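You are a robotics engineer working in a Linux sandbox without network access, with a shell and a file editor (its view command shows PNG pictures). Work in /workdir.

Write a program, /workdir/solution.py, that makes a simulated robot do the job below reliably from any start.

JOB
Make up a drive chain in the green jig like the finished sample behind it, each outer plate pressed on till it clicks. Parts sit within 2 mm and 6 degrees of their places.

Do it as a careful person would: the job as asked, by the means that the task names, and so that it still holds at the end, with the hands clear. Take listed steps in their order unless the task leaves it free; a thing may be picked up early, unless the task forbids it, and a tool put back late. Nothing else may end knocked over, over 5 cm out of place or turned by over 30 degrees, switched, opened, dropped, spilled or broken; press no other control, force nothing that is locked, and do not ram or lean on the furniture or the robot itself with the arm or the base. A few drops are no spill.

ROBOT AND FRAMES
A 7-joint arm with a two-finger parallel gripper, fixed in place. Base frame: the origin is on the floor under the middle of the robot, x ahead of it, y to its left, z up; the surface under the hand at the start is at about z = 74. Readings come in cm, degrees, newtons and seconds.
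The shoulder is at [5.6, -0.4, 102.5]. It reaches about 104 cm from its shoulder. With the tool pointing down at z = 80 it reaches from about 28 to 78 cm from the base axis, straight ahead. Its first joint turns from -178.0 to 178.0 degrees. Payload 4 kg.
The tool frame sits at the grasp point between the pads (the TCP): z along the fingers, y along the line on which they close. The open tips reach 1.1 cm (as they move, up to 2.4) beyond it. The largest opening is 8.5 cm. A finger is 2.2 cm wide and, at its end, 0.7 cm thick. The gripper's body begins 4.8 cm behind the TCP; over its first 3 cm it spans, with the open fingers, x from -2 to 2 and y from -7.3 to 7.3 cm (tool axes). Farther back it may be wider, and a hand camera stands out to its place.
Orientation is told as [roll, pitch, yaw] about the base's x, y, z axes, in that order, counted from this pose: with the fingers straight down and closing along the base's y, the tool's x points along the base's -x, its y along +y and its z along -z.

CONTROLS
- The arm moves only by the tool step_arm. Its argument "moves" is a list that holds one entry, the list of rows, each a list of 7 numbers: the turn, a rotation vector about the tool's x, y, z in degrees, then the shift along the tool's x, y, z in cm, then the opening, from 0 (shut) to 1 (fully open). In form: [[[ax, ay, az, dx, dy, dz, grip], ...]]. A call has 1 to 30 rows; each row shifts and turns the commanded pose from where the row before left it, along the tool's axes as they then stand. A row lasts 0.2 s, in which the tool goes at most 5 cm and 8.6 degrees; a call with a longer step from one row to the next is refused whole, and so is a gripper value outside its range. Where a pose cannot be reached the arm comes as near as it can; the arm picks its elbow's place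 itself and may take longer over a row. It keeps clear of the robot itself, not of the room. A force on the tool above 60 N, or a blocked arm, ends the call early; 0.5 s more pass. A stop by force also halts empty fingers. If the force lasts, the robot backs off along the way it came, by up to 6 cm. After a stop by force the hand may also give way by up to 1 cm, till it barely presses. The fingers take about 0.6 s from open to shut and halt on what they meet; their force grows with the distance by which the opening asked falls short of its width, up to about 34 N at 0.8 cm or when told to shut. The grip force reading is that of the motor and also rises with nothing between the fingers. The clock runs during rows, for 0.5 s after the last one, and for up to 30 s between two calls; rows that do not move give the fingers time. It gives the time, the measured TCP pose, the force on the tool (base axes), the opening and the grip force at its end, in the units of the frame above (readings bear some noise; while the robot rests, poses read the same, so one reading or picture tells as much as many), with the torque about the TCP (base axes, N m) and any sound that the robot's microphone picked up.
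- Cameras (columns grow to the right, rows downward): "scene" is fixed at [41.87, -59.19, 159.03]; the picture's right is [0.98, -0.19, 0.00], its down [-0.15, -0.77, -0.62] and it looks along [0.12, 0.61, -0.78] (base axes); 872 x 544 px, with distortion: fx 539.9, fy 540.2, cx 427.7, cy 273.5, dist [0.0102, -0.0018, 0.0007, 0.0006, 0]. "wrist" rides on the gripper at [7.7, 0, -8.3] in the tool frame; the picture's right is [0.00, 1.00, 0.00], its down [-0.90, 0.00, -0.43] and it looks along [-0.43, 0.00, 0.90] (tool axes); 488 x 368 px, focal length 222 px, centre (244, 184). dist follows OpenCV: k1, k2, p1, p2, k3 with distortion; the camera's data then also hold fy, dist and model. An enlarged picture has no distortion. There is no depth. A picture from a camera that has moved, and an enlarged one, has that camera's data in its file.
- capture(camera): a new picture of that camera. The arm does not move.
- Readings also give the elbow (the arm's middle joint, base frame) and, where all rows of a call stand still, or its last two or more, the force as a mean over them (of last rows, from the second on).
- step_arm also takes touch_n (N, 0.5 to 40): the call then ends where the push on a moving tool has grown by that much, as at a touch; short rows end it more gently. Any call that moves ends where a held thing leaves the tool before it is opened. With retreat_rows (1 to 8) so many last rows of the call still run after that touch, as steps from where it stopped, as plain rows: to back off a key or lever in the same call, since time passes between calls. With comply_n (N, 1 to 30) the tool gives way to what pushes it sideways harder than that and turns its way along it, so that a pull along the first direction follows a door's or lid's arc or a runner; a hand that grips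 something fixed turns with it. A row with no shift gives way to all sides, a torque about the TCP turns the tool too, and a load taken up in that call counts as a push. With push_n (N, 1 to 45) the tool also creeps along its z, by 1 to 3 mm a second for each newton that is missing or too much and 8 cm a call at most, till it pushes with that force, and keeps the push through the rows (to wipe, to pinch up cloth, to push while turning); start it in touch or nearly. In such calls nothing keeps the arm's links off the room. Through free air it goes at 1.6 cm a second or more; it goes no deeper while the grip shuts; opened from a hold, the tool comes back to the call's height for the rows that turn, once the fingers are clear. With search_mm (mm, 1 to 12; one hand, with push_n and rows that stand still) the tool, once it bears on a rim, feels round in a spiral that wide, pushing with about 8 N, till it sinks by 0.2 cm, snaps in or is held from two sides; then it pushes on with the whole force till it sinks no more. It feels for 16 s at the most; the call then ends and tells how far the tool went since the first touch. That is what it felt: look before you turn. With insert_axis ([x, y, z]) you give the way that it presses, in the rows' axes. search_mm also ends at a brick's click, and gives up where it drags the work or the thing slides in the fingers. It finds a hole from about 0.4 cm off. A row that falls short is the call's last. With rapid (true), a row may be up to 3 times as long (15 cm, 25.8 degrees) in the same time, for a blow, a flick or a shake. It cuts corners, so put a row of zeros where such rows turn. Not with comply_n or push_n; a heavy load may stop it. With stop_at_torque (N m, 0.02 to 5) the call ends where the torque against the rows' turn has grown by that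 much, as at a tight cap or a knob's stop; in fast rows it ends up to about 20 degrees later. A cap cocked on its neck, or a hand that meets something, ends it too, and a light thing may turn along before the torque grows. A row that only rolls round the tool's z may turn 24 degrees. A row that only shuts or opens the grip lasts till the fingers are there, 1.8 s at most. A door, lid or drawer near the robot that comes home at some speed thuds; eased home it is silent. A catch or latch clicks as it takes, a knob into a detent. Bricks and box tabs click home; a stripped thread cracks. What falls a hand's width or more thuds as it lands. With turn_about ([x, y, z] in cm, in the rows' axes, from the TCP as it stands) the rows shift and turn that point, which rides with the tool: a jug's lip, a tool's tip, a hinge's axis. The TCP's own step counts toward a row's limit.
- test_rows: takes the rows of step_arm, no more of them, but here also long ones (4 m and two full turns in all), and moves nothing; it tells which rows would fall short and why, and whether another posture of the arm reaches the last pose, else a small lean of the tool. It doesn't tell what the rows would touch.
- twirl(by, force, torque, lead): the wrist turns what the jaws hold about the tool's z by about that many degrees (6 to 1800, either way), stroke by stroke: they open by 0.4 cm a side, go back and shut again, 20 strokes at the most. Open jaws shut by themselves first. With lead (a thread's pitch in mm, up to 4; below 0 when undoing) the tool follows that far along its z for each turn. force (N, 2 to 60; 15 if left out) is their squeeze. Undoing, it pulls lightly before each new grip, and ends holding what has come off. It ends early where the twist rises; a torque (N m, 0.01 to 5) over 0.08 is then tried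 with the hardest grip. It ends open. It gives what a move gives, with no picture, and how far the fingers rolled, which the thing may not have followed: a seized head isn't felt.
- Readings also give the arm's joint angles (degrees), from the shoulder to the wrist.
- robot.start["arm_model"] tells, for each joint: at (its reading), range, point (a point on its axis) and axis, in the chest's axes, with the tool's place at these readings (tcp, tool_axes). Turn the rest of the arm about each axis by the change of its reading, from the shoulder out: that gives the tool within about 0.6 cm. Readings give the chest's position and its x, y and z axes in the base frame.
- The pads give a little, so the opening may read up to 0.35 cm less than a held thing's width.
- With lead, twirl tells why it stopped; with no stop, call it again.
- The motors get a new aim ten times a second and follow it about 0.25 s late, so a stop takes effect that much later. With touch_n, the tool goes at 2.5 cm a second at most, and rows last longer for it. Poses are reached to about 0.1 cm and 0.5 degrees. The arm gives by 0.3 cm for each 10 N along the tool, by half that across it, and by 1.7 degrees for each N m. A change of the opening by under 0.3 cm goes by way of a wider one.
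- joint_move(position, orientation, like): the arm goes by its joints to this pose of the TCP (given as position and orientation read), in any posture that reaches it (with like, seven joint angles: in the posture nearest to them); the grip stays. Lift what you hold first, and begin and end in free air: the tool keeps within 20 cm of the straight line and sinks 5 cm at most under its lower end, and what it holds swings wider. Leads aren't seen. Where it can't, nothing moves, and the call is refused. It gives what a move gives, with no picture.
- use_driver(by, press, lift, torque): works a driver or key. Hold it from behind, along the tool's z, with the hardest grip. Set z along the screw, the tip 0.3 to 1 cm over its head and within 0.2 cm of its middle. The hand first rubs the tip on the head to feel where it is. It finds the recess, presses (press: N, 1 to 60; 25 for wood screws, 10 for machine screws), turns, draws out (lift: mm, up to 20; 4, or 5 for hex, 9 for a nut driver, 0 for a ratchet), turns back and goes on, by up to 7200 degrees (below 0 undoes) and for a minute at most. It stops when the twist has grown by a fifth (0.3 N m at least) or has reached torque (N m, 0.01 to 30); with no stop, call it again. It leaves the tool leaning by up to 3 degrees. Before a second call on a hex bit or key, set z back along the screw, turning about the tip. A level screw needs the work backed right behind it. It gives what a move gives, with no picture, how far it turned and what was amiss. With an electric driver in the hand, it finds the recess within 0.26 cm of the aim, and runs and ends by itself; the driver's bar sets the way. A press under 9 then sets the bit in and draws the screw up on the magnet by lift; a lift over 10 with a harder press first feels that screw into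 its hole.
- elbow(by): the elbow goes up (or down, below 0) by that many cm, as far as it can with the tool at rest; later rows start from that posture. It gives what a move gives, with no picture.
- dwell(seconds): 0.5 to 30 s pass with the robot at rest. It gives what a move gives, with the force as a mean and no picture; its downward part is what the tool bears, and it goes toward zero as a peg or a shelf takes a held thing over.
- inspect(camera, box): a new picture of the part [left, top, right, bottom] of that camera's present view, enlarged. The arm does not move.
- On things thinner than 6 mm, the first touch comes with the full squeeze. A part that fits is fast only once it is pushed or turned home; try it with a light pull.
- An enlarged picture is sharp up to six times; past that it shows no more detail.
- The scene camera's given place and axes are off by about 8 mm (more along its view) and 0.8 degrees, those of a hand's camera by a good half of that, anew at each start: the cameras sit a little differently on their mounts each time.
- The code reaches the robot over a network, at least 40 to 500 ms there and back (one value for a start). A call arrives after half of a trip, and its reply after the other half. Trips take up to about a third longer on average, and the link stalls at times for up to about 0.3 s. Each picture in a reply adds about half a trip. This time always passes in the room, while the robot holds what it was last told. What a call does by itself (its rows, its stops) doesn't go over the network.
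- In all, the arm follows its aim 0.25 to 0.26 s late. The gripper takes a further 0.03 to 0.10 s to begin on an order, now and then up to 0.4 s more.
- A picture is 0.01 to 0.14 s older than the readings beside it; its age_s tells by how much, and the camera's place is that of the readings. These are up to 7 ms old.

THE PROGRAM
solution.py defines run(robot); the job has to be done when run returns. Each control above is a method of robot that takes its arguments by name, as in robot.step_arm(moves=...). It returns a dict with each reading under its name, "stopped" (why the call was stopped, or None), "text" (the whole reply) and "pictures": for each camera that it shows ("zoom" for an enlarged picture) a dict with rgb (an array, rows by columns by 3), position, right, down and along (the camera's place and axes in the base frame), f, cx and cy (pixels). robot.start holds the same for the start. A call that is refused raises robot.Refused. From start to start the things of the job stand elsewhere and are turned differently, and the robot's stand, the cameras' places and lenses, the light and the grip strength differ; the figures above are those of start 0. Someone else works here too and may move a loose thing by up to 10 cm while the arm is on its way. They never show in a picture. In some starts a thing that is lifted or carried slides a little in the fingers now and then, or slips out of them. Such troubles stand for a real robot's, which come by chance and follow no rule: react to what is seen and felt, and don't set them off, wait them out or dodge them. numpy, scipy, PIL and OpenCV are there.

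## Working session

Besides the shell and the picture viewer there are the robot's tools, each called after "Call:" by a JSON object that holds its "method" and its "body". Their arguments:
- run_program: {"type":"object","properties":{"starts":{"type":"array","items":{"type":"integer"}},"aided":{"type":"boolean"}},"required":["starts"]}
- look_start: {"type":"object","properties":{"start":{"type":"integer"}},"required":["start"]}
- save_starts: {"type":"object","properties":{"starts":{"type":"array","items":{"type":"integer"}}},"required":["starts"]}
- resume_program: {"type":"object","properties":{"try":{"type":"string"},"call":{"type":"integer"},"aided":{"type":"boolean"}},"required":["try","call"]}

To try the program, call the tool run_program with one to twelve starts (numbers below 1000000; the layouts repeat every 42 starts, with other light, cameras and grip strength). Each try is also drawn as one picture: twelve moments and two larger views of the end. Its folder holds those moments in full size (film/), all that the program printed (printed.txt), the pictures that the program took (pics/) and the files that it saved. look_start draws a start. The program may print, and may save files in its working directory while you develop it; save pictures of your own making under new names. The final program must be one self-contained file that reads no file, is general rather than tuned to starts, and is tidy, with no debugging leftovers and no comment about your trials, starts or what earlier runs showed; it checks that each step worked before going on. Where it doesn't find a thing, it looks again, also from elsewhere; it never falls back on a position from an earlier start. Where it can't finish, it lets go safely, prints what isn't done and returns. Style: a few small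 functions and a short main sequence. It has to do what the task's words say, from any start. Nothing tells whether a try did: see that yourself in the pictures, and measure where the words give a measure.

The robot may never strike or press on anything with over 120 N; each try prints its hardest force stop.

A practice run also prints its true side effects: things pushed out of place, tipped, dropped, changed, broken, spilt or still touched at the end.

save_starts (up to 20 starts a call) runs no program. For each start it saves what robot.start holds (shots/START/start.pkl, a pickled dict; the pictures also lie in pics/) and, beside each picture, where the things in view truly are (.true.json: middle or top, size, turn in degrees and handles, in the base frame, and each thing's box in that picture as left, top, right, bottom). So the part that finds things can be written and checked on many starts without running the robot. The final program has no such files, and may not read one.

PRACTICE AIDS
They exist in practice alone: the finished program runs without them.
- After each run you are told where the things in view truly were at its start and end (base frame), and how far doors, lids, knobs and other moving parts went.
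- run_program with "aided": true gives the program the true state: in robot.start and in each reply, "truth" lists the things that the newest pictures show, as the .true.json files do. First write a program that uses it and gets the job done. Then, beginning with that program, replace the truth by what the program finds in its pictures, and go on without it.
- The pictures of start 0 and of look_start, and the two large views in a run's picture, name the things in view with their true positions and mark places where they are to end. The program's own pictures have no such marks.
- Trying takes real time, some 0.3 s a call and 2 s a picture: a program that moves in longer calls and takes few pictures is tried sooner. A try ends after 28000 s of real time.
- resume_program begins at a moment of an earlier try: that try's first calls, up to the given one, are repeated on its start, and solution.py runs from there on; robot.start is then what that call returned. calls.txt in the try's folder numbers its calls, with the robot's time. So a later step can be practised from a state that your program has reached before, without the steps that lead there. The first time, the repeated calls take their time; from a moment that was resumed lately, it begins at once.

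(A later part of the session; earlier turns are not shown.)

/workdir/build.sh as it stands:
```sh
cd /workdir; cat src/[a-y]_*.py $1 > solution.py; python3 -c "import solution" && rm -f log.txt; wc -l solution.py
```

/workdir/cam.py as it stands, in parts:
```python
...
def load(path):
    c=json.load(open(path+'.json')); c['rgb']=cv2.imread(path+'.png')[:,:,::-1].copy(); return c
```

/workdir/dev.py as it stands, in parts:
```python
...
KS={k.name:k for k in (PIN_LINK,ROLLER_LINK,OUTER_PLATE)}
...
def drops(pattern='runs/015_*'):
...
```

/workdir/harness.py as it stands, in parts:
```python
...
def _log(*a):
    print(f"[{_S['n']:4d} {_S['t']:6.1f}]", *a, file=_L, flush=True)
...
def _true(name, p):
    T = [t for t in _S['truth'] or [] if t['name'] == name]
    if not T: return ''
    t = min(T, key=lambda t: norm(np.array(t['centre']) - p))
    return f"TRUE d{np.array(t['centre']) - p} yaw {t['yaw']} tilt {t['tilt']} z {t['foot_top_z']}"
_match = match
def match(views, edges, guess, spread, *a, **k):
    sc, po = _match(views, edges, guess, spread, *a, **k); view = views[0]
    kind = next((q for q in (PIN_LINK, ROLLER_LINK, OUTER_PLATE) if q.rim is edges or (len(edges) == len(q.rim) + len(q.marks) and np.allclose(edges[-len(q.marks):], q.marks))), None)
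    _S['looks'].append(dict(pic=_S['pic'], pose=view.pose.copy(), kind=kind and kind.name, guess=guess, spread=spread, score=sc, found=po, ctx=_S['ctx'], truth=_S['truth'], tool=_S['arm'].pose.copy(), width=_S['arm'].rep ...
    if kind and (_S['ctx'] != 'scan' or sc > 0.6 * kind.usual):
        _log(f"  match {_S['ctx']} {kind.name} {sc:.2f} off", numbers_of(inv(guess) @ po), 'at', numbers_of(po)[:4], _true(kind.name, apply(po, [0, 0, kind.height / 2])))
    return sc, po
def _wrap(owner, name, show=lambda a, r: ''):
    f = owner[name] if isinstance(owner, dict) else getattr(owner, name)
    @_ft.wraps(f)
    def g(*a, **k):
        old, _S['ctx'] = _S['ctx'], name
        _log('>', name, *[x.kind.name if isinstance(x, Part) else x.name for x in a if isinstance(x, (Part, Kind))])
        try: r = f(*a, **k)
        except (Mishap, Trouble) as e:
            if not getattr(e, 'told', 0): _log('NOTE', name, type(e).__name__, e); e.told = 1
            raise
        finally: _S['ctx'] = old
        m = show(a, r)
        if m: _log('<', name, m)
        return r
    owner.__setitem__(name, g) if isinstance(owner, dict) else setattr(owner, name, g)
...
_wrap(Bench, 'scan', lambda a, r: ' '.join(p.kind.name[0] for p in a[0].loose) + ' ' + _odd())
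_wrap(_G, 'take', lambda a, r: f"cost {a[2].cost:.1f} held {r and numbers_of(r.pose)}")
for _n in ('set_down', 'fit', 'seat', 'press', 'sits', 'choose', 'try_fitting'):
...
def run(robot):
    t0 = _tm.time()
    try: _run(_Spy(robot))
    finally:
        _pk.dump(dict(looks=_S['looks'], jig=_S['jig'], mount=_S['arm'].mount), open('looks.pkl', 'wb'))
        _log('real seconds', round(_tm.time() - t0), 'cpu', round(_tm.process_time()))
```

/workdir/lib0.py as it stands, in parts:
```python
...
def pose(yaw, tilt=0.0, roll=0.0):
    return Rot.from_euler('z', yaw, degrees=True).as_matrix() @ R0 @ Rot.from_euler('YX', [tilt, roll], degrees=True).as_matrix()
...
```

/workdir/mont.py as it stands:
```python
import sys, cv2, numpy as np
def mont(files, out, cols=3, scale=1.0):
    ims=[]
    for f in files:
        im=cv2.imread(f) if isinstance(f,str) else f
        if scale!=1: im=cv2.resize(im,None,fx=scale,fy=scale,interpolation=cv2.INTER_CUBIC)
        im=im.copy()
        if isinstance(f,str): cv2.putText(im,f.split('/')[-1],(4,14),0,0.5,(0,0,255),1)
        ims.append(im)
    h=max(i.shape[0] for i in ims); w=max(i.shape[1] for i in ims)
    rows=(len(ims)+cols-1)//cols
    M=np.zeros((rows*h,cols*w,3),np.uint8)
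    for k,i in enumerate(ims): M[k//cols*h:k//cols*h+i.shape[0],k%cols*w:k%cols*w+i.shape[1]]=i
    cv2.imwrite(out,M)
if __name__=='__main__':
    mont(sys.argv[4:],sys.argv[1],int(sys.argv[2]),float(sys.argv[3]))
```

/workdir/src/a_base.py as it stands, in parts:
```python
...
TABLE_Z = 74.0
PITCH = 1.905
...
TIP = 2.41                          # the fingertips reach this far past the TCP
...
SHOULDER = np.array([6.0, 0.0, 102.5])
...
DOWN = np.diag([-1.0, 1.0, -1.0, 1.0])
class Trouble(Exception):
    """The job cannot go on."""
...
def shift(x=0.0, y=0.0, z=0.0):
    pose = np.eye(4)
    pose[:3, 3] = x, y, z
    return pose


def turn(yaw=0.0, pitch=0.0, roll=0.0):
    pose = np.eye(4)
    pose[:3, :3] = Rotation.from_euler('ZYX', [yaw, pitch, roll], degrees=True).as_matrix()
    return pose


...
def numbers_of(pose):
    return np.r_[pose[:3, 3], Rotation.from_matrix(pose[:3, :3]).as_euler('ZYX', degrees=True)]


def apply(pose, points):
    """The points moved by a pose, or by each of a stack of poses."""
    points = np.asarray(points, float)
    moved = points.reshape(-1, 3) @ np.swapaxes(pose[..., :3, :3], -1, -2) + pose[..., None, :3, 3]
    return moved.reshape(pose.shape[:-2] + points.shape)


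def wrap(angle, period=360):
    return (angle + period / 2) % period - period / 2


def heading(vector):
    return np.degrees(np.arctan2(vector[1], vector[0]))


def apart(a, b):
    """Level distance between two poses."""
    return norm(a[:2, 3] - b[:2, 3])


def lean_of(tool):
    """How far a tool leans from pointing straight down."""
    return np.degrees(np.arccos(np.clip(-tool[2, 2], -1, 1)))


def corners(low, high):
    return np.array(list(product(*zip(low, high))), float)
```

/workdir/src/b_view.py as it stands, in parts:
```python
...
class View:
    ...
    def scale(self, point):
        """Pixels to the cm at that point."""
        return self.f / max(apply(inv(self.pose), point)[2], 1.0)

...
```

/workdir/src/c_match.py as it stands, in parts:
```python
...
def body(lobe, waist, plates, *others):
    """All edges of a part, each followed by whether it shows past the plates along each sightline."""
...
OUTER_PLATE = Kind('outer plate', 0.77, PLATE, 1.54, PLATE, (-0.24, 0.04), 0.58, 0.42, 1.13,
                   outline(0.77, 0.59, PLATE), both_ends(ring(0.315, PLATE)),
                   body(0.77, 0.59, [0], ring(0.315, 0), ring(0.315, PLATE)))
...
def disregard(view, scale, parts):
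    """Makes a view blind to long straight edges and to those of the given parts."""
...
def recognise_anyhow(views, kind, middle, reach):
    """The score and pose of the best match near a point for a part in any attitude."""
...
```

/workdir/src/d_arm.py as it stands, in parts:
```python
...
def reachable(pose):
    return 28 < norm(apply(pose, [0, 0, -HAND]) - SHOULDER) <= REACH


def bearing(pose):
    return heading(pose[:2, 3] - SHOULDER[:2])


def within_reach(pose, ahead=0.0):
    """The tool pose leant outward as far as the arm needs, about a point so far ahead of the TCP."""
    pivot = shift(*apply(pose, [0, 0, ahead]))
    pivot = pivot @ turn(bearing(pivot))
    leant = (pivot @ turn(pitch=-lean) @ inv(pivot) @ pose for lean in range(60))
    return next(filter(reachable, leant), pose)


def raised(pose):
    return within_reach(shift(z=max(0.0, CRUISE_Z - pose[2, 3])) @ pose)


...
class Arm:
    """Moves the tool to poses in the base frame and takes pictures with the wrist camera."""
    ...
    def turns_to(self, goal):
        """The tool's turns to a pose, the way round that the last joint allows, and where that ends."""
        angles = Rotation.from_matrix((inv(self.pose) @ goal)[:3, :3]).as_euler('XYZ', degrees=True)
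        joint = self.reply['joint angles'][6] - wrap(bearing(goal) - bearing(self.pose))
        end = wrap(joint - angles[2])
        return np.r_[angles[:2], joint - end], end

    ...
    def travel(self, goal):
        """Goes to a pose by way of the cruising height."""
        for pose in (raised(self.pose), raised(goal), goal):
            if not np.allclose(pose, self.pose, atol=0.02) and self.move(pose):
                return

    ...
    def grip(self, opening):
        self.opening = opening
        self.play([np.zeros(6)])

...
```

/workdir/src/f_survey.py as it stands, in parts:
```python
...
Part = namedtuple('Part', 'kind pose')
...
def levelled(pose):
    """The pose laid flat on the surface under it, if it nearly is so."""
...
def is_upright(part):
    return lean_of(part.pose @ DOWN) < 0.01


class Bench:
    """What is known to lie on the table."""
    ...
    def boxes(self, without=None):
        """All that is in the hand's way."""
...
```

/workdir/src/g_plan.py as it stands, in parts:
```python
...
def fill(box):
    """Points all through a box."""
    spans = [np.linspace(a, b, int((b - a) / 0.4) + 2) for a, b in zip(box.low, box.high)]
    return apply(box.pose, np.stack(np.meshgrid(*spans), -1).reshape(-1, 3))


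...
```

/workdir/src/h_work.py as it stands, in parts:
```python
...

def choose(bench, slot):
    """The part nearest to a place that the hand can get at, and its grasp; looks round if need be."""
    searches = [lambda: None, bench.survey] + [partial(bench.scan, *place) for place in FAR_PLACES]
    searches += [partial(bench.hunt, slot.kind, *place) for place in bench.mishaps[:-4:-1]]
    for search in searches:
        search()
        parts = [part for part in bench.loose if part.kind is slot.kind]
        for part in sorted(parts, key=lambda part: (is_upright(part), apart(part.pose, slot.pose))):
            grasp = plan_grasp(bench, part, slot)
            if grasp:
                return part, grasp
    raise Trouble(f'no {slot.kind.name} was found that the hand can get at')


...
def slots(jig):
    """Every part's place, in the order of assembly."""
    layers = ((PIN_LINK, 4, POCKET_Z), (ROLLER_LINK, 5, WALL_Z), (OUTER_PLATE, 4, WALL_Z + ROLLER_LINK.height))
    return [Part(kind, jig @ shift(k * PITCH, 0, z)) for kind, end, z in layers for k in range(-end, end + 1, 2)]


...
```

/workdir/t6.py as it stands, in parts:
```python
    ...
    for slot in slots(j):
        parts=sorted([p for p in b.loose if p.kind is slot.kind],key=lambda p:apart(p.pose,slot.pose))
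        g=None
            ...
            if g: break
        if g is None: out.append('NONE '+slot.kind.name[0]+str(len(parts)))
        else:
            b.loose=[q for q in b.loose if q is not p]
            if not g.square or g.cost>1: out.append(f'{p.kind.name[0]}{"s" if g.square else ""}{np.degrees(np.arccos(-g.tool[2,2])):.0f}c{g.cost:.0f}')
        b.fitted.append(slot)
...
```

```bash
cd /workdir; cat > t21.py <<'E'
from dev import *
import os
if not os.path.exists('cases.pkl'):
    D=drops(); C={}
    for i,o in enumerate(D):
        t=o['true']; c=np.array(t['centre']); k=KS[o['kind']]
        if norm(c[:2]-o['place'][:2,3])>6.5: continue
        for v in o['V']: disregard(v,v.scale(c),[])
        s,p=recognise_anyhow(o['V'],k,[*c[:2],75.2],0.5)
        C[i]=dict(kind=k.name,pose=p,jig=o['jig'],first=o['first'],truth=o['truth'],true=t)
    pickle.dump(C,open('cases.pkl','wb'))
C=pickle.load(open('cases.pkl','rb')); r=type('R',(),{})(); r.start=pickle.load(open('shots/0/start.pkl','rb'))
def case(i):
    o=C[i]; k=KS[o['kind']]; p=o['pose']; part=Part(k,levelled(p))
    b=Bench(Arm(r),o['jig']); b.first_seen=[Part(KS[n],q) for n,q in o['first']]; b.loose=[q for q in b.first_seen if apart(q.pose,p)>2.5 and any(norm(np.array(u['centre'][:2])-q.pose[:2,3])<.3 for u in o['truth'])]+[part]
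    return b,part
if __name__=='__main__':
  for i in map(int,sys.argv[1:]):
    b,part=case(i); kind,pose=part
    P=np.vstack([fill(x) for x in b.boxes(without=part)]); P=P[norm(P-pose[:3,3],axis=1)<5]
    ry=np.mean([apply(inv(b.jig),q.pose[:3,3])[1] for q in b.first_seen if q.kind is OUTER_PLATE and q.pose[2,3]>75])
    middle=shift(*apply(pose,[0,0,kind.height/2])); out=[]
    for spin,lean,roll in product(range(0,180,10),range(-48,49,6),(0,-8,8,-16,16,-25,25)):
        frame=inv(pose)@middle@turn(spin,lean,roll)@DOWN
        if abs(frame[2,1])>.5: continue
        x,y,z=apply(inv(frame),kind.body[:,:3]).T; X,Y,Z=apply(inv(pose@frame),P).T
        for aside in np.arange(-1.6,1.7,.2):
            for depth in np.arange(-.3,.9,.1):
                on=np.minimum(1.1-abs(x-aside),depth-z)
                if on.max()<.08: continue
                lo,hi=y[on>-.15].min(),y[on>-.15].max(); m=min(on[y<lo+.1].max(),on[y>hi-.1].max())
                if m<.08 or hi-lo<.55: continue
                w=hi-lo; side=w/2+.35; yy=abs(Y-(lo+hi)/2)
                c=np.max([abs(X-aside)-1.1,w/2-yy,yy-side-.7,Z-depth],axis=0).min()
                c=min(c,apply(pose@frame@shift(aside,(lo+hi)/2,depth),corners((-1.1,-side-.7,0),(1.1,side+.7,0)))[:,2].min()-74)
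                out.append((round(m+min(c,.3),2),round(m,2),round(c,2),round(w,1),spin,lean,roll,round(aside,1)))
                if c<0: break
    out.sort(reverse=True); print(i,numbers_of(inv(b.jig)@pose),'rail',round(ry,1),[tuple(map(float,o)) for o in out[:3]],flush=True)
E
OMP_NUM_THREADS=1 timeout 570 python3 t21.py; (OMP_NUM_THREADS=1 timeout 370 python3 t21.py 4 36 54 > a.txt 2>&1 &  OMP_NUM_THREADS=1 timeout 370 python3 t21.py 5 33 > b.txt 2>&1; wait); cat a.txt b.txt
```

```text
4 [-10.39  -4.55   0.58 -22.26 -13.11 -25.95] rail -6.1 [(0.35, 0.18, 0.16, 3.3, 0.0, -42.0, 0.0, -1.0), (0.35, 0.08, 0.26, 3.2, 0.0, 48.0, 0.0, 1.0), (0.34, 0.11, 0.23, 3.2, 0.0, -36.0, 0.0, -1.0)]
36 [  0.58  -5.42   0.24 -74.85 -10.83  -2.72] rail -7.7 [(0.35, 0.13, 0.22, 1.5, 0.0, -30.0, 0.0, -1.0), (0.35, 0.1, 0.25, 1.4, 0.0, -42.0, 0.0, -1.0), (0.34, 0.13, 0.22, 1.5, 0.0, -36.0, 0.0, -1.0)]
54 [-12.8   -4.95   0.89  -8.04  -0.39 -39.5 ] rail -7.6 [(0.32, 0.28, 0.05, 3.4, 170.0, 24.0, 0.0, 1.0), (0.32, 0.22, 0.1, 3.4, 170.0, 12.0, 0.0, 1.0), (0.31, 0.3, 0.02, 3.4, 170.0, 18.0, 0.0, 1.0)]
5 [  -4.67   -4.48    0.5  -162.88   -8.3    17.84] rail -6.1 [(0.31, 0.27, 0.04, 3.3, 0.0, 48.0, 0.0, 0.6), (0.31, 0.27, 0.04, 3.3, 0.0, -42.0, 0.0, -1.0), (0.31, 0.25, 0.05, 3.3, 0.0, -30.0, 0.0, -0.8)]
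33 [ 10.7   -5.99   0.28 -61.23  -9.47  -4.82] rail -7.7 [(0.38, 0.08, 0.3, 1.7, 0.0, -42.0, 0.0, -1.4), (0.36, 0.12, 0.25, 1.7, 0.0, -24.0, 0.0, -1.4), (0.36, 0.11, 0.25, 1.7, 0.0, -36.0, 0.0, -1.4)]
```

```bash
cd /workdir; cat > src/g_plan.py <<'E'

# ---------------------------------------------------------------- choosing a grasp

# tool: its pose in the part's frame; width: what the fingers shut on; opening: theirs on the way in;
# feel: the fingertips first feel for what the part lies on; square: it can be fitted as it is held
Grasp = namedtuple('Grasp', 'cost tool width opening feel square')


def hand_shape(width, opening):
    """The closing hand as blocks in the tool's frame: x from, x to, |y| from, |y| to, z down to."""
    side = opening / 2
    return np.array([[-1.1, 1.1, width / 2, side + 0.7, TIP - 0.1], [-0.8, 0.8, side, side + 1.4, 1.8],
                     [-1.6, 1.6, 0, side + 2.5, -0.9], [-1.6, 1.6, 0, side + 3.4, -1.5],
                     [-2.1, 2.1, 0, side + 4.5, -2.8], [-2.2, 2.2, 0, 7.3, -4.3],
                     [-5.8, 10.4, 0, 2.6, -7.3], [-4.4, 4.4, 0, 4.9, -7.3]])


def fill(box):
    """Points all through a box."""
    spans = [np.linspace(a, b, int((b - a) / 0.4) + 2) for a, b in zip(box.low, box.high)]
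    return apply(box.pose, np.stack(np.meshgrid(*spans), -1).reshape(-1, 3))


def is_clear(tool, shape, points, room=0.12):
    """Whether the hand keeps off the table and the points on its way in along its own axis."""
    (x0, x1, y0, y1, z1), up = shape.T, tool[2]
    lowest = np.minimum(x0 * up[0], x1 * up[0]) - y1 * abs(up[1]) + z1 * up[2] + up[3]
    if lowest.min() < TABLE_Z + room or not reachable(tool):
        return False
    for batch in np.split(points, [300, 1500]):
        x, y, z = apply(inv(tool), batch).T[..., None]
        if (np.max([x0 - x, x - x1, y0 - abs(y), abs(y) - y1, z - z1], axis=0) < room).any():
            return False
    return True


def ways_to_take(part):
    """Grasps of an upright part; only a square one, from above across it, serves to fit it."""
    kind = part.kind
    for spin, lean, (rank, lift), lobe in product(range(0, 360, 15), range(-50, 51, 5),
                                                  enumerate(kind.lifts), (0, -1, 1)):
        along, across = abs(np.cos(np.radians(spin))), abs(np.sin(np.radians(spin)))
        slope, deep = np.tan(np.radians(abs(lean))), kind.pinch - lift
        near = -deep * slope
        far = min(deep / max(slope, 1e-6), 2.2 * np.hypot(1, slope) + near)
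        if far - near < max(0.7, 1.7 * along * (lobe == 0)) or lobe and across > 0.55:
            continue
        side = 1 if lean < 0 else -1
        corner = shift(lobe * PITCH / 2) @ turn(spin) @ shift(-side * (near + far) / 2, 0, lift)
        yield Grasp(rank + abs(lean) / 4 + 6 * along * across + 20 * abs(lobe),
                    corner @ turn(pitch=lean) @ DOWN @ shift(-side * 1.1, 0, -TIP),
                    kind.width, max(kind.width, 1.0) + PITCH * across * (lobe == 0) + 0.9,
                    feel=0 < lift < 0.1, square=abs(lean) <= 10 and spin % 180 == 0 and lobe == 0)


def ways_to_salvage(part):
    """Grasps of a part however it lies, good only for setting it down somewhere else."""
    kind, pose = part
    middle = inv(pose) @ shift(*apply(pose, [0, 0, kind.height / 2]))
    pads = np.array(list(product(np.arange(-1.6, 1.7, 0.2), np.arange(-0.6, 1.3, 0.1))))
    for spin, lean, roll in product(range(0, 360, 10), range(-48, 49, 8), (0, -12, 12)):
        frame = middle @ turn(spin, lean, roll) @ DOWN
        skew = np.degrees(np.arcsin([abs(frame[2, 1]), abs(frame[:2, 1]).min()]))
        if skew[0] > 20:
            continue
        cost = abs(lean) / 6 + abs(roll) / 3 + skew.sum() / 3 + max(0, lean_of(frame) - 60) / 2
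        x, y, z = apply(inv(frame), kind.body[:, :3]).T + [[0], [1], [0]] * kind.body[:, 6]
        on_pad = np.minimum(1.1 - abs(x - pads[:, :1]), pads[:, 1:] - z)
        sides = [np.where(on_pad > -0.15, sign * y, -9).max(1, keepdims=True) for sign in (1, -1)]
        holds = np.minimum(*(np.where(sign * y > side - 0.1, on_pad, -9).max(1)
                             for sign, side in zip((1, -1), sides)))
        for (aside, depth), hold, left, right in zip(pads, holds, *np.squeeze(sides)):
            if 0.1 < hold < 0.7 and left + right > 0.55:
                yield Grasp(cost + 25 * (0.7 - hold), frame @ shift(aside, (left - right) / 2, depth - TIP),
                            left + right, left + right + 0.8, feel=hold < 0.25, square=False)


def home_of(arm, slot, tool):
    """The tool's pose when the part that it holds sits in its place; None if out of reach."""
    ways = (slot.pose @ turn(spin) @ tool for spin in (0, 180))
    ways = [way for way in ways if reachable(shift(z=slot.kind.lead) @ way)]
    return min(ways, key=lambda way: abs(arm.turns_to(way)[1]), default=None)


def plan_grasp(bench, part, slot, ways, room):
    """The easiest of these ways that the hand has room for, or None."""
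    def wrist(grasp):
        return abs(bench.arm.turns_to(part.pose @ grasp.tool)[1])

    def rated(grasp):
        if grasp.square and home_of(bench.arm, slot, shift(z=0.6) @ grasp.tool) is not None:
            return grasp._replace(cost=grasp.cost - 20 + wrist(grasp) / 180)
        return grasp._replace(square=False)

    points = np.vstack([fill(box) for box in bench.boxes(without=part)])
    distances = norm(points - part.pose[:3, 3], axis=1)
    points = points[np.argsort(distances)[:(distances < 20).sum()]]
    for grasp in sorted(map(rated, ways(part)), key=lambda grasp: grasp.cost):
        tool = part.pose @ grasp.tool
        if is_clear(tool, hand_shape(grasp.width, grasp.opening), points, room):
            if wrist(grasp) < 155 - lean_of(tool) * (not grasp.square):
                return grasp
    return None


def standing(held, spot):
    """The tool's pose that puts the held part on a spot, as upright as the hand's lean allows."""
    tool = spot @ inv(held.pose)
    pivot = shift(*spot[:3, 3]) @ turn(heading(tool[:2, 2]))
    tool = pivot @ turn(pitch=max(0, lean_of(tool) - 42)) @ inv(pivot) @ tool
    ends = np.vstack([apply(held.pose, held.kind.body[:, :3]), corners((-1.1, -1, TIP), (1.1, 1, TIP))])
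    return shift(z=TABLE_Z - apply(tool, ends)[:, 2].min()) @ tool


def free_spot(bench, held):
    """A tool pose that stands the held part on the table with room all round it."""
    points = np.vstack([fill(box) for box in bench.boxes()])
    middle = bench.jig[:3, 3]
    spots = [shift(*(pose[:3, 3] + share * (middle - pose[:3, 3]))[:2], TABLE_Z)
             for _, pose in bench.first_seen for share in np.arange(0, 0.8, 0.1)]
    shape = hand_shape(held.kind.width, bench.arm.opening + 4)
    here, may_topple = bench.arm.pose, lean_of(inv(held.pose)) > 70
    for room, spot in product((7, 5, 3.5), sorted(spots, key=lambda spot: apart(spot, here))):
        roomy = norm(points[:, :2] - spot[:2, 3], axis=1).min() > room
        if roomy and 38 < norm(spot[:2, 3] - SHOULDER[:2]) < 68:
            for swing in (0, 90, -90, 180):
                yaw = heading((here @ held.pose)[:2, 0]) + bearing(spot) - bearing(here) + swing
                tool = standing(held, spot @ turn(yaw))
                sideways = abs(wrap(heading(tool[:2, 2]) - bearing(spot), 180)) > 44
                if (sideways or not may_topple) and is_clear(tool, shape[2:], points):
                    return tool
    raise Trouble('there is no free spot on the table')
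E
python3 - <<'E'
def sub(f,a,b):
    s=open(f).read(); assert a in s,(f,a); open(f,'w').write(s.replace(a,b,1))
f='/workdir/src/h_work.py'
sub(f,'''        parts = [part for part in bench.loose if part.kind is slot.kind]
        for part in sorted(parts, key=lambda part: (is_upright(part), apart(part.pose, slot.pose))):
            grasp = plan_grasp(bench, part, slot)
            if grasp:
                return part, grasp
''','''        for part, ways, room in options(bench, slot):
            grasp = plan_grasp(bench, part, slot, ways, room)
            if grasp:
                return part, grasp
''')
sub(f,'''def choose(''','''def options(bench, slot):
    """The parts that may go into a place, with the ways and the room to grasp them, best first."""
    parts = sorted((part for part in bench.loose if part.kind is slot.kind),
                   key=lambda part: apart(part.pose, slot.pose))
    return ([(part, ways_to_salvage, 0.12) for part in parts if not is_upright(part)]
            + [(part, ways, 0.12) for ways in (ways_to_take, ways_to_salvage) for part in filter(is_upright, parts)]
            + [(part, ways_to_salvage, 0.03) for part in parts])


def choose(''')
s=open('/workdir/t6.py').read()
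a=s.index("        parts=sorted("); b=s.index("        if g is None: out")
s=s[:a]+"""        g=None; parts=options(b,slot)
        for p,w,room in parts:
            g=plan_grasp(b,p,slot,w,room)
            if g: break
"""+s[b:]
s=s.replace("if not g.square or g.cost>1:","if not g.square or g.cost>-19:").replace('{"s" if g.square else ""}','{"s" if g.square else "" if w is ways_to_take else "X"}').replace("c{g.cost:.0f}","c{g.cost+20:.0f}")
open('/workdir/t6.py','w').write(s)
E
cat > t20.py <<'E'
from t21 import *
for i in list(C)[int(sys.argv[1])::2]:
    t=C[i]['true']
    if t['tilt'] in (0,180) and i%3: continue
    b,part=case(i); k=part.kind; slot=[q for q in slots(b.jig) if q.kind is k][2]; t0=time.time()
    for p,w,room in options(b,slot):
        if p is part:
            g=plan_grasp(b,p,slot,w,room)
            if g: break
    t1=time.time()-t0
    if g is None: print(i,k.name[0],t['tilt'],'NONE',f'{t1:.0f}s'); continue
    T=part.pose@g.tool; b.arm.pose=T; b.arm.opening=0; held=Part(k,inv(g.tool)); f=free_spot(b,held)
    print(i,k.name[0],t['tilt'],f'{w.__name__[8]}{room} c{g.cost:.0f} w{g.width:.1f} sq{g.square:d}{g.feel:d} lean {lean_of(T):.0f}/{lean_of(g.tool):.0f} down {lean_of(f):.0f}/{lean_of(f@held.pose@DOWN):.0f} {t1:.0f}s',flush=True)
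E
(OMP_NUM_THREADS=1 timeout 570 python3 t20.py 0 > a.txt 2>&1 &  OMP_NUM_THREADS=1 timeout 570 python3 t20.py 1 > b.txt 2>&1; wait); cat a.txt b.txt;  (OMP_NUM_THREADS=1 timeout 200 python3 t6.py 33 17 2 > a.txt 2>&1 & OMP_NUM_THREADS=1 timeout 200 python3 t6.py 8 20 31 > b.txt 2>&1; wait); cat a.txt b.txt
```

```text
3 o 39 s0.12 c13 w3.4 sq00 lean 16/51 down 42/9 16s
5 o 152 s0.12 c25 w3.3 sq01 lean 24/44 down 42/2 8s
8 r 15 s0.12 c3 w3.7 sq00 lean 0/14 down 14/0 7s
10 r 13 s0.12 c6 w1.8 sq00 lean 12/9 down 9/0 7s
12 o 0 t0.12 c5 w1.5 sq01 lean 10/10 down 10/0 0s
20 r 167 s0.12 c2 w3.7 sq00 lean 0/13 down 13/0 7s
24 o 34 s0.12 c6 w3.4 sq00 lean 0/32 down 32/0 3s
28 p 105 s0.12 c39 w3.4 sq00 lean 0/102 down 42/60 3s
31 r 90 s0.12 c9 w3.8 sq00 lean 24/61 down 42/19 3s
33 o 12 s0.12 c22 w1.5 sq01 lean 24/14 down 14/0 10s
37 p 74 s0.12 c8 w3.4 sq00 lean 24/48 down 42/6 3s
39 p 105 s0.12 c16 w3.4 sq00 lean 48/57 down 42/15 2s
43 o 164 s0.12 c10 w3.4 sq00 lean 0/16 down 16/0 7s
45 o 90 s0.12 c35 w3.1 sq01 lean 8/74 down 42/32 2s
51 r 0 t0.12 c-20 w1.8 sq10 lean 0/0 down 0/0 1s
57 o 90 s0.12 c8 w3.4 sq00 lean 16/66 down 42/24 2s
59 r 167 s0.12 c2 w1.8 sq00 lean 0/14 down 14/0 10s
4 o 34 s0.12 c28 w3.2 sq01 lean 32/61 down 42/19 7s
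7 p 33 s0.12 c9 w0.7 sq00 lean 12/28 down 28/0 3s
9 r 0 t0.12 c3 w1.8 sq00 lean 0/0 down 0/0 1s
15 p 55 s0.12 c7 w3.4 sq00 lean 0/54 down 42/12 2s
19 r 165 s0.12 c3 w1.8 sq00 lean 0/15 down 15/0 8s
21 o 0 t0.12 c-19 w1.5 sq11 lean 0/0 down 0/0 0s
25 o 38 s0.12 c13 w3.4 sq01 lean 0/37 down 37/0 3s
30 r 0 t0.12 c-20 w1.8 sq10 lean 0/0 down 0/0 1s
36 o 169 s0.12 c18 w1.5 sq01 lean 8/19 down 19/0 7s
38 r 90 s0.12 c12 w3.8 sq00 lean 16/74 down 42/32 2s
42 r 0 t0.12 c-20 w1.8 sq10 lean 0/0 down 0/0 1s
44 o 161 s0.12 c9 w3.4 sq00 lean 0/18 down 18/0 6s
48 p 16 s0.12 c2 w2.6 sq00 lean 0/15 down 15/0 6s
50 p 14 s0.12 c3 w2.6 sq00 lean 0/14 down 14/0 7s
54 o 42 s0.12 c16 w3.4 sq01 lean 0/40 down 40/0 5s
58 p 117 s0.12 c20 w3.4 sq00 lean 32/84 down 42/42 3s
60 r 180 t0.12 c-20 w1.8 sq10 lean 0/0 down 0/0 1s
33 16 p5c21 rs0c3 rX20c43 33s
17 16 ps5c2 p40c30 p10c22 rs10c3 8s
2 16 ps5c1 ps0c1 ps5c1 r0c22 rs5c2 r20c25 os5c2 7s
8 16 p15c24 ps10c3 r15c24 r25c26 12s
20 16 ps0c1 ps5c3 rs10c3 r10c22 rs10c3 9s
31 16 p10c24 r25c26 r10c22 11s
```

```bash
cd /workdir; python3 - <<'E'
def sub(f,a,b):
    s=open(f).read(); assert a in s,(f,a); open(f,'w').write(s.replace(a,b,1))
f='harness.py'
sub(f,"sc, po = _match(views, edges, guess, spread, *a, **k); view = views[0]\n","sc, po = _match(views, edges, guess, spread, *a, **k); view = views[0]\n    if edges.shape[1] > 7: return sc, po\n")
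sub(f,"def _wrap(","""_ra = recognise_anyhow; _H = []
def recognise_anyhow(views, kind, middle, reach):
    sc, po = _ra(views, kind, middle, reach); c = apply(po, [0, 0, kind.height / 2])
    if not _H or _H[-1]['id'] != _S['pic']:
        _H.append(dict(id=_S['pic'], kind=kind.name, middle=middle, reach=reach, truth=_S['truth'], jig=_S['jig'], found=[], known=[(p.kind.name, p.pose) for p in _S['bench'].loose + _S['bench'].fitted],
            views=[dict(rgb=v.rgb.astype(np.uint8), pose=v.pose, f=v.f, centre=v.centre) for v in views]))
    _H[-1]['found'].append((middle, sc, po))
    _log(f"  anyhow {'close' if reach < 1.5 else 'cell'} {kind.name} {sc:.2f} tilt {lean_of(po @ DOWN):.0f} jig", apply(inv(_S['jig']), c), _true(kind.name, c))
    return sc, po
_binit = Bench.__init__
def _bi(s, *a): _binit(s, *a); _S['bench'] = s
Bench.__init__ = _bi
def _wrap(""")
sub(f,"_wrap(_G, 'take', lambda a, r: f\"cost {a[2].cost:.1f} held {r and numbers_of(r.pose)}\")","_wrap(Bench, 'hunt')\n_wrap(_G, 'take', lambda a, r: f\"cost {a[2].cost:.1f} w {a[2].width:.1f} feel {a[2].feel} lean {lean_of(a[1].pose @ a[2].tool):.0f}/{lean_of(a[2].tool):.0f} held {r and numbers_of(r.pose)}\")")
sub(f,"        _log('real seconds'","        if _H: _pk.dump(_H, open('hunts.pkl', 'wb'))\n        _log('real seconds'")
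E
cat > exp_slip.py <<'E'

_carry = carry; _X = dict(rnd=None, n=0, at=None)
def carry(arm, goal):
    if _X['rnd'] is None:
        _X['rnd'] = r = np.random.default_rng(int(abs(arm.first_pose[0, 3]) * 1000 + abs(arm.first_pose[1, 3]) * 77))
        _X['at'] = {int(r.integers(0, 5)), int(r.integers(5, 11)), *map(int, r.choice(range(11, 16), 2, replace=False))}
    r, n = _X['rnd'], len(_S['bench'].fitted)
    if n in _X['at'] and arm.holds():
        _X['at'].remove(n); share = r.choice([0, 0, 0.1, 0.25, 0.5, 0.8]); up = raised(arm.pose)
        way = (goal[:3, 3] - up[:3, 3]) * share * [1, 1, 0]
        arm.travel(within_reach(shift(*way) @ up @ shift(z=TIP) @ turn(*r.uniform(-18, 18, 3)) @ shift(z=-TIP)))
        arm.grip(arm.reply['grip_width'] + 1.5); arm.grip(0); _log('NOTE induced drop', share)
    _carry(arm, goal)
E
sh build.sh "harness.py exp_slip.py"
```

```text
1050 solution.py
```

Call:
{"method": "run_program", "body": {"starts": [1,5,19,26,33,59], "aided": true}}

```text
start 1: the program ran to its end; ended at 1708 s after 932 calls; force stops 0; side effects: none; picture: runs/016_start1/film.png
truly, at the start (base frame, cm): pin link middle [60.8, 43.8, 75.1], turned 152.0 degrees; pin link middle [44.3, 15.9, 75.1], turned 170.0 degrees; pin link middle [59.4, 36.9, 75.1], turned -122.0 degrees; pin link middle [69.2, 30.8, 75.1], turned -145.0 degrees; pin link middle [71.5, 14.4, 75.1], turned -147.0 degrees; roller link middle [51.2, 22.4, 74.7], turned 60.0 degrees; roller link middle [63.7, -23.6, 74.7], turned -94.0 degrees; roller link middle [47.1, 8.4, 74.7], turned -158.0 degrees; roller link middle [47.7, -4.2, 74.7], turned -136.0 degrees; roller link middle [66.3, -9.8, 74.7], turned 59.0 degrees; roller link middle [64.9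, -18.2, 74.7], turned 144.0 degrees; outer plate middle [58.0, 18.2, 75.3], turned -91.0 degrees; outer plate middle [57.9, 11.6, 75.3], turned -91.0 degrees; outer plate middle [57.8, 5.0, 75.3], turned -91.0 degrees; outer plate middle [57.7, -1.6, 75.3], turned -91.0 degrees; outer plate middle [57.6, -8.2, 75.3], turned -91.0 degrees
truly, at the end (base frame, cm): pin link middle [64.0, -0.6, 77.5], turned 90.0 degrees; pin link middle [64.0, 10.8, 77.5], turned 90.0 degrees; pin link middle [64.0, 3.2, 77.5], turned -90.0 degrees; pin link middle [64.0, 7.0, 77.5], turned -90.0 degrees; pin link middle [64.0, 14.6, 77.5], turned -90.0 degrees; roller link middle [64.0, 16.5, 77.3], turned 90.0 degrees; roller link middle [64.0, -2.5, 77.4], turned -90.0 degrees; roller link middle [64.0, 12.7, 77.4], turned -91.0 degrees; roller link middle [64.0, 5.1, 77.4], turned -89.0 degrees; roller link middle [64.0, 8.9, 77.4], turned 90.0 degrees; roller link middle [64.0, 1.3, 77.4], turned 91.0 degrees; outer plate middle [64.0, 10.8, 78.2], turned -90.0 degrees; outer plate middle [64.0, 14.6, 78.2], turned -90.0 degrees; outer plate middle [64.0, 7.0, 78.2], turned -91.0 degrees; outer plate middle [62.0, 0.5, 74.9], turned -90.0 degrees; outer plate middle [64.0, 3.2, 78.2], turned -90.0 degrees
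Trying again: a part slipped out of the fingers
Trying again: a part slipped out of the fingers
Trying again: a part slipped out of the fingers
Trying again: a part slipped out of the fingers
Trying again: the outer plate is not where it was seen
Trying again: the fingers shut beside the outer plate
Trying again: the outer plate is not where it was seen
Trying again: the fingers shut beside the outer plate
Trying again: the outer plate is not where it was seen
Trying again: the outer plate is not where it was seen
Trying again: the outer plate is not where it was seen
Trying again: the outer plate is not where it was seen
Trying again: the outer plate is not where it was seen
Trying again: the outer plate is not where it was seen
Stopped: the next outer plate could not be fitted. Not fitted: {'outer plate': 1}

start 5: the program ran to its end; ended at 1379 s after 891 calls; force stops 0; side effects: none; picture: runs/016_start5/film.png
truly, at the start (base frame, cm): pin link middle [58.8, 44.2, 75.1], turned -27.0 degrees; pin link middle [75.3, 17.5, 75.1], turned 4.0 degrees; pin link middle [48.0, 30.3, 75.1], turned 96.0 degrees; pin link middle [74.8, 34.5, 75.1], turned -37.0 degrees; pin link middle [55.7, 30.7, 75.1], turned -11.0 degrees; roller link middle [76.1, 3.0, 74.7], turned -18.0 degrees; roller link middle [51.0, 14.4, 74.7], turned 58.0 degrees; roller link middle [77.0, -15.3, 74.7], turned -84.0 degrees; roller link middle [51.2, 21.1, 74.7], turned 60.0 degrees; roller link middle [57.8, -21.7, 74.7], turned -23.0 degrees; roller link middle [42.0, -7.4, 74.7], turned -94.0 degrees; outer plate middle [59.5, 25.2, 75.3], turned -90.0 degrees; outer plate middle [59.5, 18.6, 75.3], turned -90.0 degrees; outer plate middle [59.5, 12.0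, 75.3], turned -90.0 degrees; outer plate middle [59.5, 5.4, 75.3], turned -90.0 degrees; outer plate middle [59.5, -1.2, 75.3], turned -90.0 degrees
truly, at the end (base frame, cm): pin link middle [69.0, 4.4, 77.5], turned -90.0 degrees; pin link middle [69.0, 19.6, 77.5], turned 90.0 degrees; pin link middle [69.0, 8.2, 77.5], turned -90.0 degrees; pin link middle [69.0, 12.0, 77.5], turned -90.0 degrees; pin link middle [69.0, 15.8, 77.5], turned 90.0 degrees; roller link middle [69.0, 17.7, 77.4], turned 90.0 degrees; roller link middle [69.0, 13.9, 77.4], turned 90.0 degrees; roller link middle [69.0, 10.1, 77.4], turned 90.0 degrees; roller link middle [69.0, 21.5, 77.4], turned 89.0 degrees; roller link middle [69.0, 6.3, 77.4], turned -89.0 degrees; roller link middle [69.0, 2.5, 77.4], turned -90.0 degrees; outer plate middle [69.0, 19.6, 78.2], turned -90.0 degrees; outer plate middle [69.0, 4.4, 78.2], turned -90.0 degrees; outer plate middle [69.0, 15.8, 78.2], turned -90.0 degrees; outer plate middle [69.0, 8.2, 78.2], turned -90.0 degrees; outer plate middle [69.0, 12.0, 78.2], turned -90.0 degrees
Trying again: a part slipped out of the fingers
Trying again: a part slipped out of the fingers
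Trying again: a part slipped out of the fingers
Trying again: a part slipped out of the fingers
Trying again: a part slipped out of the fingers
Trying again: a part slipped out of the fingers
The chain is made up.

start 19: the program ran to its end; ended at 1629 s after 969 calls; force stops 0; side effects: none; picture: runs/016_start19/film.png
truly, at the start (base frame, cm): pin link middle [53.9, 17.1, 75.1], turned -135.0 degrees; pin link middle [69.5, 17.8, 75.1], turned 92.0 degrees; pin link middle [68.8, 1.7, 75.1], turned 101.0 degrees; pin link middle [82.0, 19.4, 75.1], turned 168.0 degrees; pin link middle [71.3, 11.8, 75.1], turned -113.0 degrees; roller link middle [53.2, -34.4, 74.7], turned 74.0 degrees; roller link middle [42.9, -14.6, 74.7], turned -24.0 degrees; roller link middle [46.4, -23.4, 74.7], turned 155.0 degrees; roller link middle [80.6, -22.4, 74.7], turned 85.0 degrees; roller link middle [70.2, -40.0, 74.7], turned -64.0 degrees; roller link middle [72.8, -8.3, 74.7], turned 21.0 degrees; outer plate middle [53.3, 9.6, 75.3], turned -96.0 degrees; outer plate middle [52.6, 3.0, 75.3], turned -96.0 degrees; outer plate middle [51.9, -3.6, 75.3], turned -96.0 degrees; outer plate middle [51.1, -10.1, 75.3], turned -96.0 degrees; outer plate middle [50.4, -16.7, 75.3], turned -96.0 degrees
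truly, at the end (base frame, cm): pin link middle [64.0, 0.8, 77.5], turned -90.0 degrees; pin link middle [64.0, 4.6, 77.5], turned 90.0 degrees; pin link middle [64.0, -3.0, 77.5], turned 90.0 degrees; pin link middle [64.0, -10.6, 77.5], turned 90.0 degrees; pin link middle [64.0, -6.8, 77.5], turned -90.0 degrees; roller link middle [64.0, -8.7, 77.4], turned 90.0 degrees; roller link middle [64.0, 2.7, 77.4], turned 90.0 degrees; roller link middle [64.0, -4.9, 77.4], turned -90.0 degrees; roller link middle [64.0, -1.1, 77.4], turned -91.0 degrees; roller link middle [64.0, -12.5, 77.4], turned 91.0 degrees; roller link middle [64.0, 6.6, 77.4], turned 90.0 degrees; outer plate middle [64.0, -3.0, 78.2], turned -90.0 degrees; outer plate middle [64.0, 4.6, 78.2], turned -90.0 degrees; outer plate middle [64.0, 0.8, 78.2], turned -90.0 degrees; outer plate middle [64.0, -10.6, 78.2], turned -90.0 degrees; outer plate middle [64.0, -6.8, 78.2], turned -90.0 degrees
Trying again: a part slipped out of the fingers
Trying again: a part slipped out of the fingers
Trying again: a part slipped out of the fingers
Trying again: a part slipped out of the fingers
Trying again: the fingers shut beside the roller link
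Trying again: a part slipped out of the fingers
Trying again: a part slipped out of the fingers
Trying again: the fingers shut beside the outer plate
Trying again: a part slipped out of the fingers
Trying again: a part slipped out of the fingers
Trying again: the fingers shut beside the outer plate
The chain is made up.

start 26: the program ran to its end; ended at 1538 s after 936 calls; force stops 0; side effects: none; picture: runs/016_start26/film.png
truly, at the start (base frame, cm): pin link middle [70.7, 17.9, 75.1], turned 170.0 degrees; pin link middle [50.4, 24.8, 75.1], turned 129.0 degrees; pin link middle [57.3, 23.1, 75.1], turned 33.0 degrees; pin link middle [65.7, 35.5, 75.1], turned 25.0 degrees; pin link middle [48.1, 3.3, 75.1], turned 91.0 degrees; roller link middle [45.4, -24.4, 74.7], turned 70.0 degrees; roller link middle [45.1, -2.8, 74.7], turned 83.0 degrees; roller link middle [64.1, -23.7, 74.7], turned -94.0 degrees; roller link middle [54.4, -21.9, 74.7], turned -174.0 degrees; roller link middle [71.4, -6.1, 74.7], turned 132.0 degrees; roller link middle [68.2, -15.7, 74.7], turned -16.0 degrees; outer plate middle [54.7, 13.1, 75.3], turned -89.0 degrees; outer plate middle [54.8, 6.5, 75.3], turned -89.0 degrees; outer plate middle [54.9, -0.1, 75.3], turned -89.0 degrees; outer plate middle [55.1, -6.7, 75.3], turned -89.0 degrees; outer plate middle [55.2, -13.3, 75.3], turned -89.0 degrees
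truly, at the end (base frame, cm): pin link middle [64.0, 14.6, 77.5], turned -90.0 degrees; pin link middle [64.0, 3.2, 77.5], turned 90.0 degrees; pin link middle [64.0, 10.8, 77.5], turned -90.0 degrees; pin link middle [64.0, -0.6, 77.5], turned -90.0 degrees; pin link middle [64.0, 7.0, 77.5], turned 90.0 degrees; roller link middle [64.0, -2.5, 77.4], turned 90.0 degrees; roller link middle [64.0, 12.7, 77.4], turned 90.0 degrees; roller link middle [64.0, 1.3, 77.4], turned -91.0 degrees; roller link middle [64.0, 5.1, 77.4], turned 91.0 degrees; roller link middle [64.0, 16.6, 77.3], turned 90.0 degrees; roller link middle [64.0, 8.9, 77.4], turned -90.0 degrees; outer plate middle [64.0, 14.6, 78.2], turned -90.0 degrees; outer plate middle [64.0, 10.8, 78.2], turned -89.0 degrees; outer plate middle [64.0, 3.2, 78.2], turned -90.0 degrees; outer plate middle [64.0, 7.0, 78.2], turned -90.0 degrees; outer plate middle [64.0, -0.6, 78.2], turned -90.0 degrees
Trying again: a part slipped out of the fingers
Trying again: the fingers shut beside the pin link
Trying again: a part slipped out of the fingers
Trying again: a part slipped out of the fingers
Trying again: a part slipped out of the fingers
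Trying again: a part slipped out of the fingers
Trying again: a part slipped out of the fingers
Trying again: the fingers shut beside the outer plate
Trying again: the fingers shut beside the outer plate
Trying again: the fingers shut beside the outer plate
Trying again: a part slipped out of the fingers
Trying again: a part slipped out of the fingers
Trying again: the fingers shut beside the outer plate
The chain is made up.

start 33: the program ran to its end; ended at 2509 s after 1413 calls; force stops 0; side effects: none; picture: runs/016_start33/film.png
truly, at the start (base frame, cm): pin link middle [36.7, 43.9, 75.1], turned 169.0 degrees; pin link middle [46.6, 28.7, 75.1], turned 107.0 degrees; pin link middle [56.8, 54.7, 75.1], turned 128.0 degrees; pin link middle [43.7, 58.5, 75.1], turned -123.0 degrees; pin link middle [40.6, 34.8, 75.1], turned -39.0 degrees; roller link middle [50.3, 5.8, 74.7], turned -83.0 degrees; roller link middle [85.1, 16.4, 74.7], turned 12.0 degrees; roller link middle [73.2, 24.3, 74.7], turned -68.0 degrees; roller link middle [49.9, -4.1, 74.7], turned 74.0 degrees; roller link middle [43.4, 19.3, 74.7], turned 146.0 degrees; roller link middle [67.7, 9.6, 74.7], turned 114.0 degrees; outer plate middle [58.5, 39.8, 75.3], turned -99.0 degrees; outer plate middle [57.5, 33.2, 75.3], turned -99.0 degrees; outer plate middle [56.5, 26.7, 75.3], turned -99.0 degrees; outer plate middle [55.5, 20.2, 75.3], turned -99.0 degrees; outer plate middle [54.4, 13.7, 75.3], turned -99.0 degrees
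truly, at the end (base frame, cm): pin link middle [64.0, 23.2, 77.5], turned 90.0 degrees; pin link middle [64.0, 34.6, 77.5], turned -90.0 degrees; pin link middle [64.0, 27.0, 77.5], turned -90.0 degrees; pin link middle [64.0, 19.4, 77.5], turned -90.0 degrees; pin link middle [64.0, 30.8, 77.5], turned -90.0 degrees; roller link middle [64.0, 25.1, 77.4], turned -90.0 degrees; roller link middle [64.0, 17.5, 77.4], turned -90.0 degrees; roller link middle [64.0, 36.5, 77.3], turned 90.0 degrees; roller link middle [64.0, 21.3, 77.4], turned 90.0 degrees; roller link middle [64.0, 28.9, 77.4], turned 89.0 degrees; roller link middle [64.0, 32.7, 77.4], turned -90.0 degrees; outer plate middle [64.0, 27.0, 78.2], turned -90.0 degrees; outer plate middle [64.0, 34.6, 78.2], turned -90.0 degrees; outer plate middle [64.0, 30.8, 78.2], turned -90.0 degrees; outer plate middle [64.0, 23.2, 78.2], turned -90.0 degrees; outer plate middle [61.9, 27.2, 74.9], turned 90.0 degrees
Trying again: a part slipped out of the fingers
Trying again: a part slipped out of the fingers
Trying again: the fingers shut beside the roller link
Trying again: a part slipped out of the fingers
Trying again: a part slipped out of the fingers
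Trying again: a part slipped out of the fingers
Trying again: the fingers shut beside the outer plate
Trying again: a part slipped out of the fingers
Trying again: a part slipped out of the fingers
Trying again: a part slipped out of the fingers
Trying again: the fingers shut beside the outer plate
Trying again: the outer plate is not where it was seen
Trying again: the outer plate is not where it was seen
Trying again: the outer plate is not where it was seen
Trying again: the outer plate is not where it was seen
Trying again: the outer plate is not where it was seen
Trying again: the outer plate is not where it was seen
Trying again: the outer plate is not where it was seen
Trying again: the outer plate is not where it was seen
Trying again: the outer plate is not where it was seen
Trying again: the outer plate is not where it was seen
Stopped: the next outer plate could not be fitted. Not fitted: {'outer plate': 1}

start 59: the program ran to its end; ended at 3588 s after 1343 calls; force stops 0; side effects: none; picture: runs/016_start59/film.png
truly, at the start (base frame, cm): pin link middle [65.3, 39.0, 75.1], turned -78.0 degrees; pin link middle [72.2, 30.7, 75.1], turned 142.0 degrees; pin link middle [53.7, 19.6, 75.1], turned 33.0 degrees; pin link middle [64.8, 47.2, 75.1], turned -36.0 degrees; pin link middle [89.7, 33.7, 75.1], turned -132.0 degrees; roller link middle [51.7, 3.0, 74.7], turned 102.0 degrees; roller link middle [76.1, 15.6, 74.7], turned -141.0 degrees; roller link middle [63.7, -14.6, 74.7], turned -149.0 degrees; roller link middle [65.5, -23.2, 74.7], turned -133.0 degrees; roller link middle [56.7, -18.5, 74.7], turned -18.0 degrees; roller link middle [78.2, -9.7, 74.7], turned 69.0 degrees; outer plate middle [63.0, 22.4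, 75.3], turned -89.0 degrees; outer plate middle [63.1, 15.8, 75.3], turned -89.0 degrees; outer plate middle [63.1, 9.2, 75.3], turned -89.0 degrees; outer plate middle [63.2, 2.6, 75.3], turned -89.0 degrees; outer plate middle [63.2, -4.0, 75.3], turned -89.0 degrees
truly, at the end (base frame, cm): pin link middle [69.0, 12.0, 77.5], turned -90.0 degrees; pin link middle [69.0, 19.6, 77.5], turned -90.0 degrees; pin link middle [69.0, 15.8, 77.5], turned 90.0 degrees; pin link middle [69.0, 4.4, 77.5], turned -90.0 degrees; pin link middle [69.0, 8.2, 77.5], turned -90.0 degrees; roller link middle [69.0, 17.7, 77.4], turned 90.0 degrees; roller link middle [69.0, 21.5, 77.3], turned -89.0 degrees; roller link middle [69.0, 10.1, 77.4], turned -90.0 degrees; roller link middle [69.0, 2.5, 77.4], turned -90.0 degrees; roller link middle [69.0, 6.3, 77.4], turned 89.0 degrees; roller link middle [69.0, 13.9, 77.4], turned 90.0 degrees; outer plate middle [69.0, 19.6, 78.2], turned -90.0 degrees; outer plate middle [69.0, 15.8, 78.2], turned -90.0 degrees; outer plate middle [69.0, 12.0, 78.2], turned -90.0 degrees; outer plate middle [65.3, 3.0, 74.8], turned -89.0 degrees; outer plate middle [69.0, 8.2, 78.2], turned -90.0 degrees
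Trying again: a part slipped out of the fingers
Trying again: a part slipped out of the fingers
Trying again: a part slipped out of the fingers
Trying again: a part slipped out of the fingers
Trying again: the fingers shut beside the outer plate
Stopped: no outer plate was found that the hand can get at. Not fitted: {'outer plate': 1}
```

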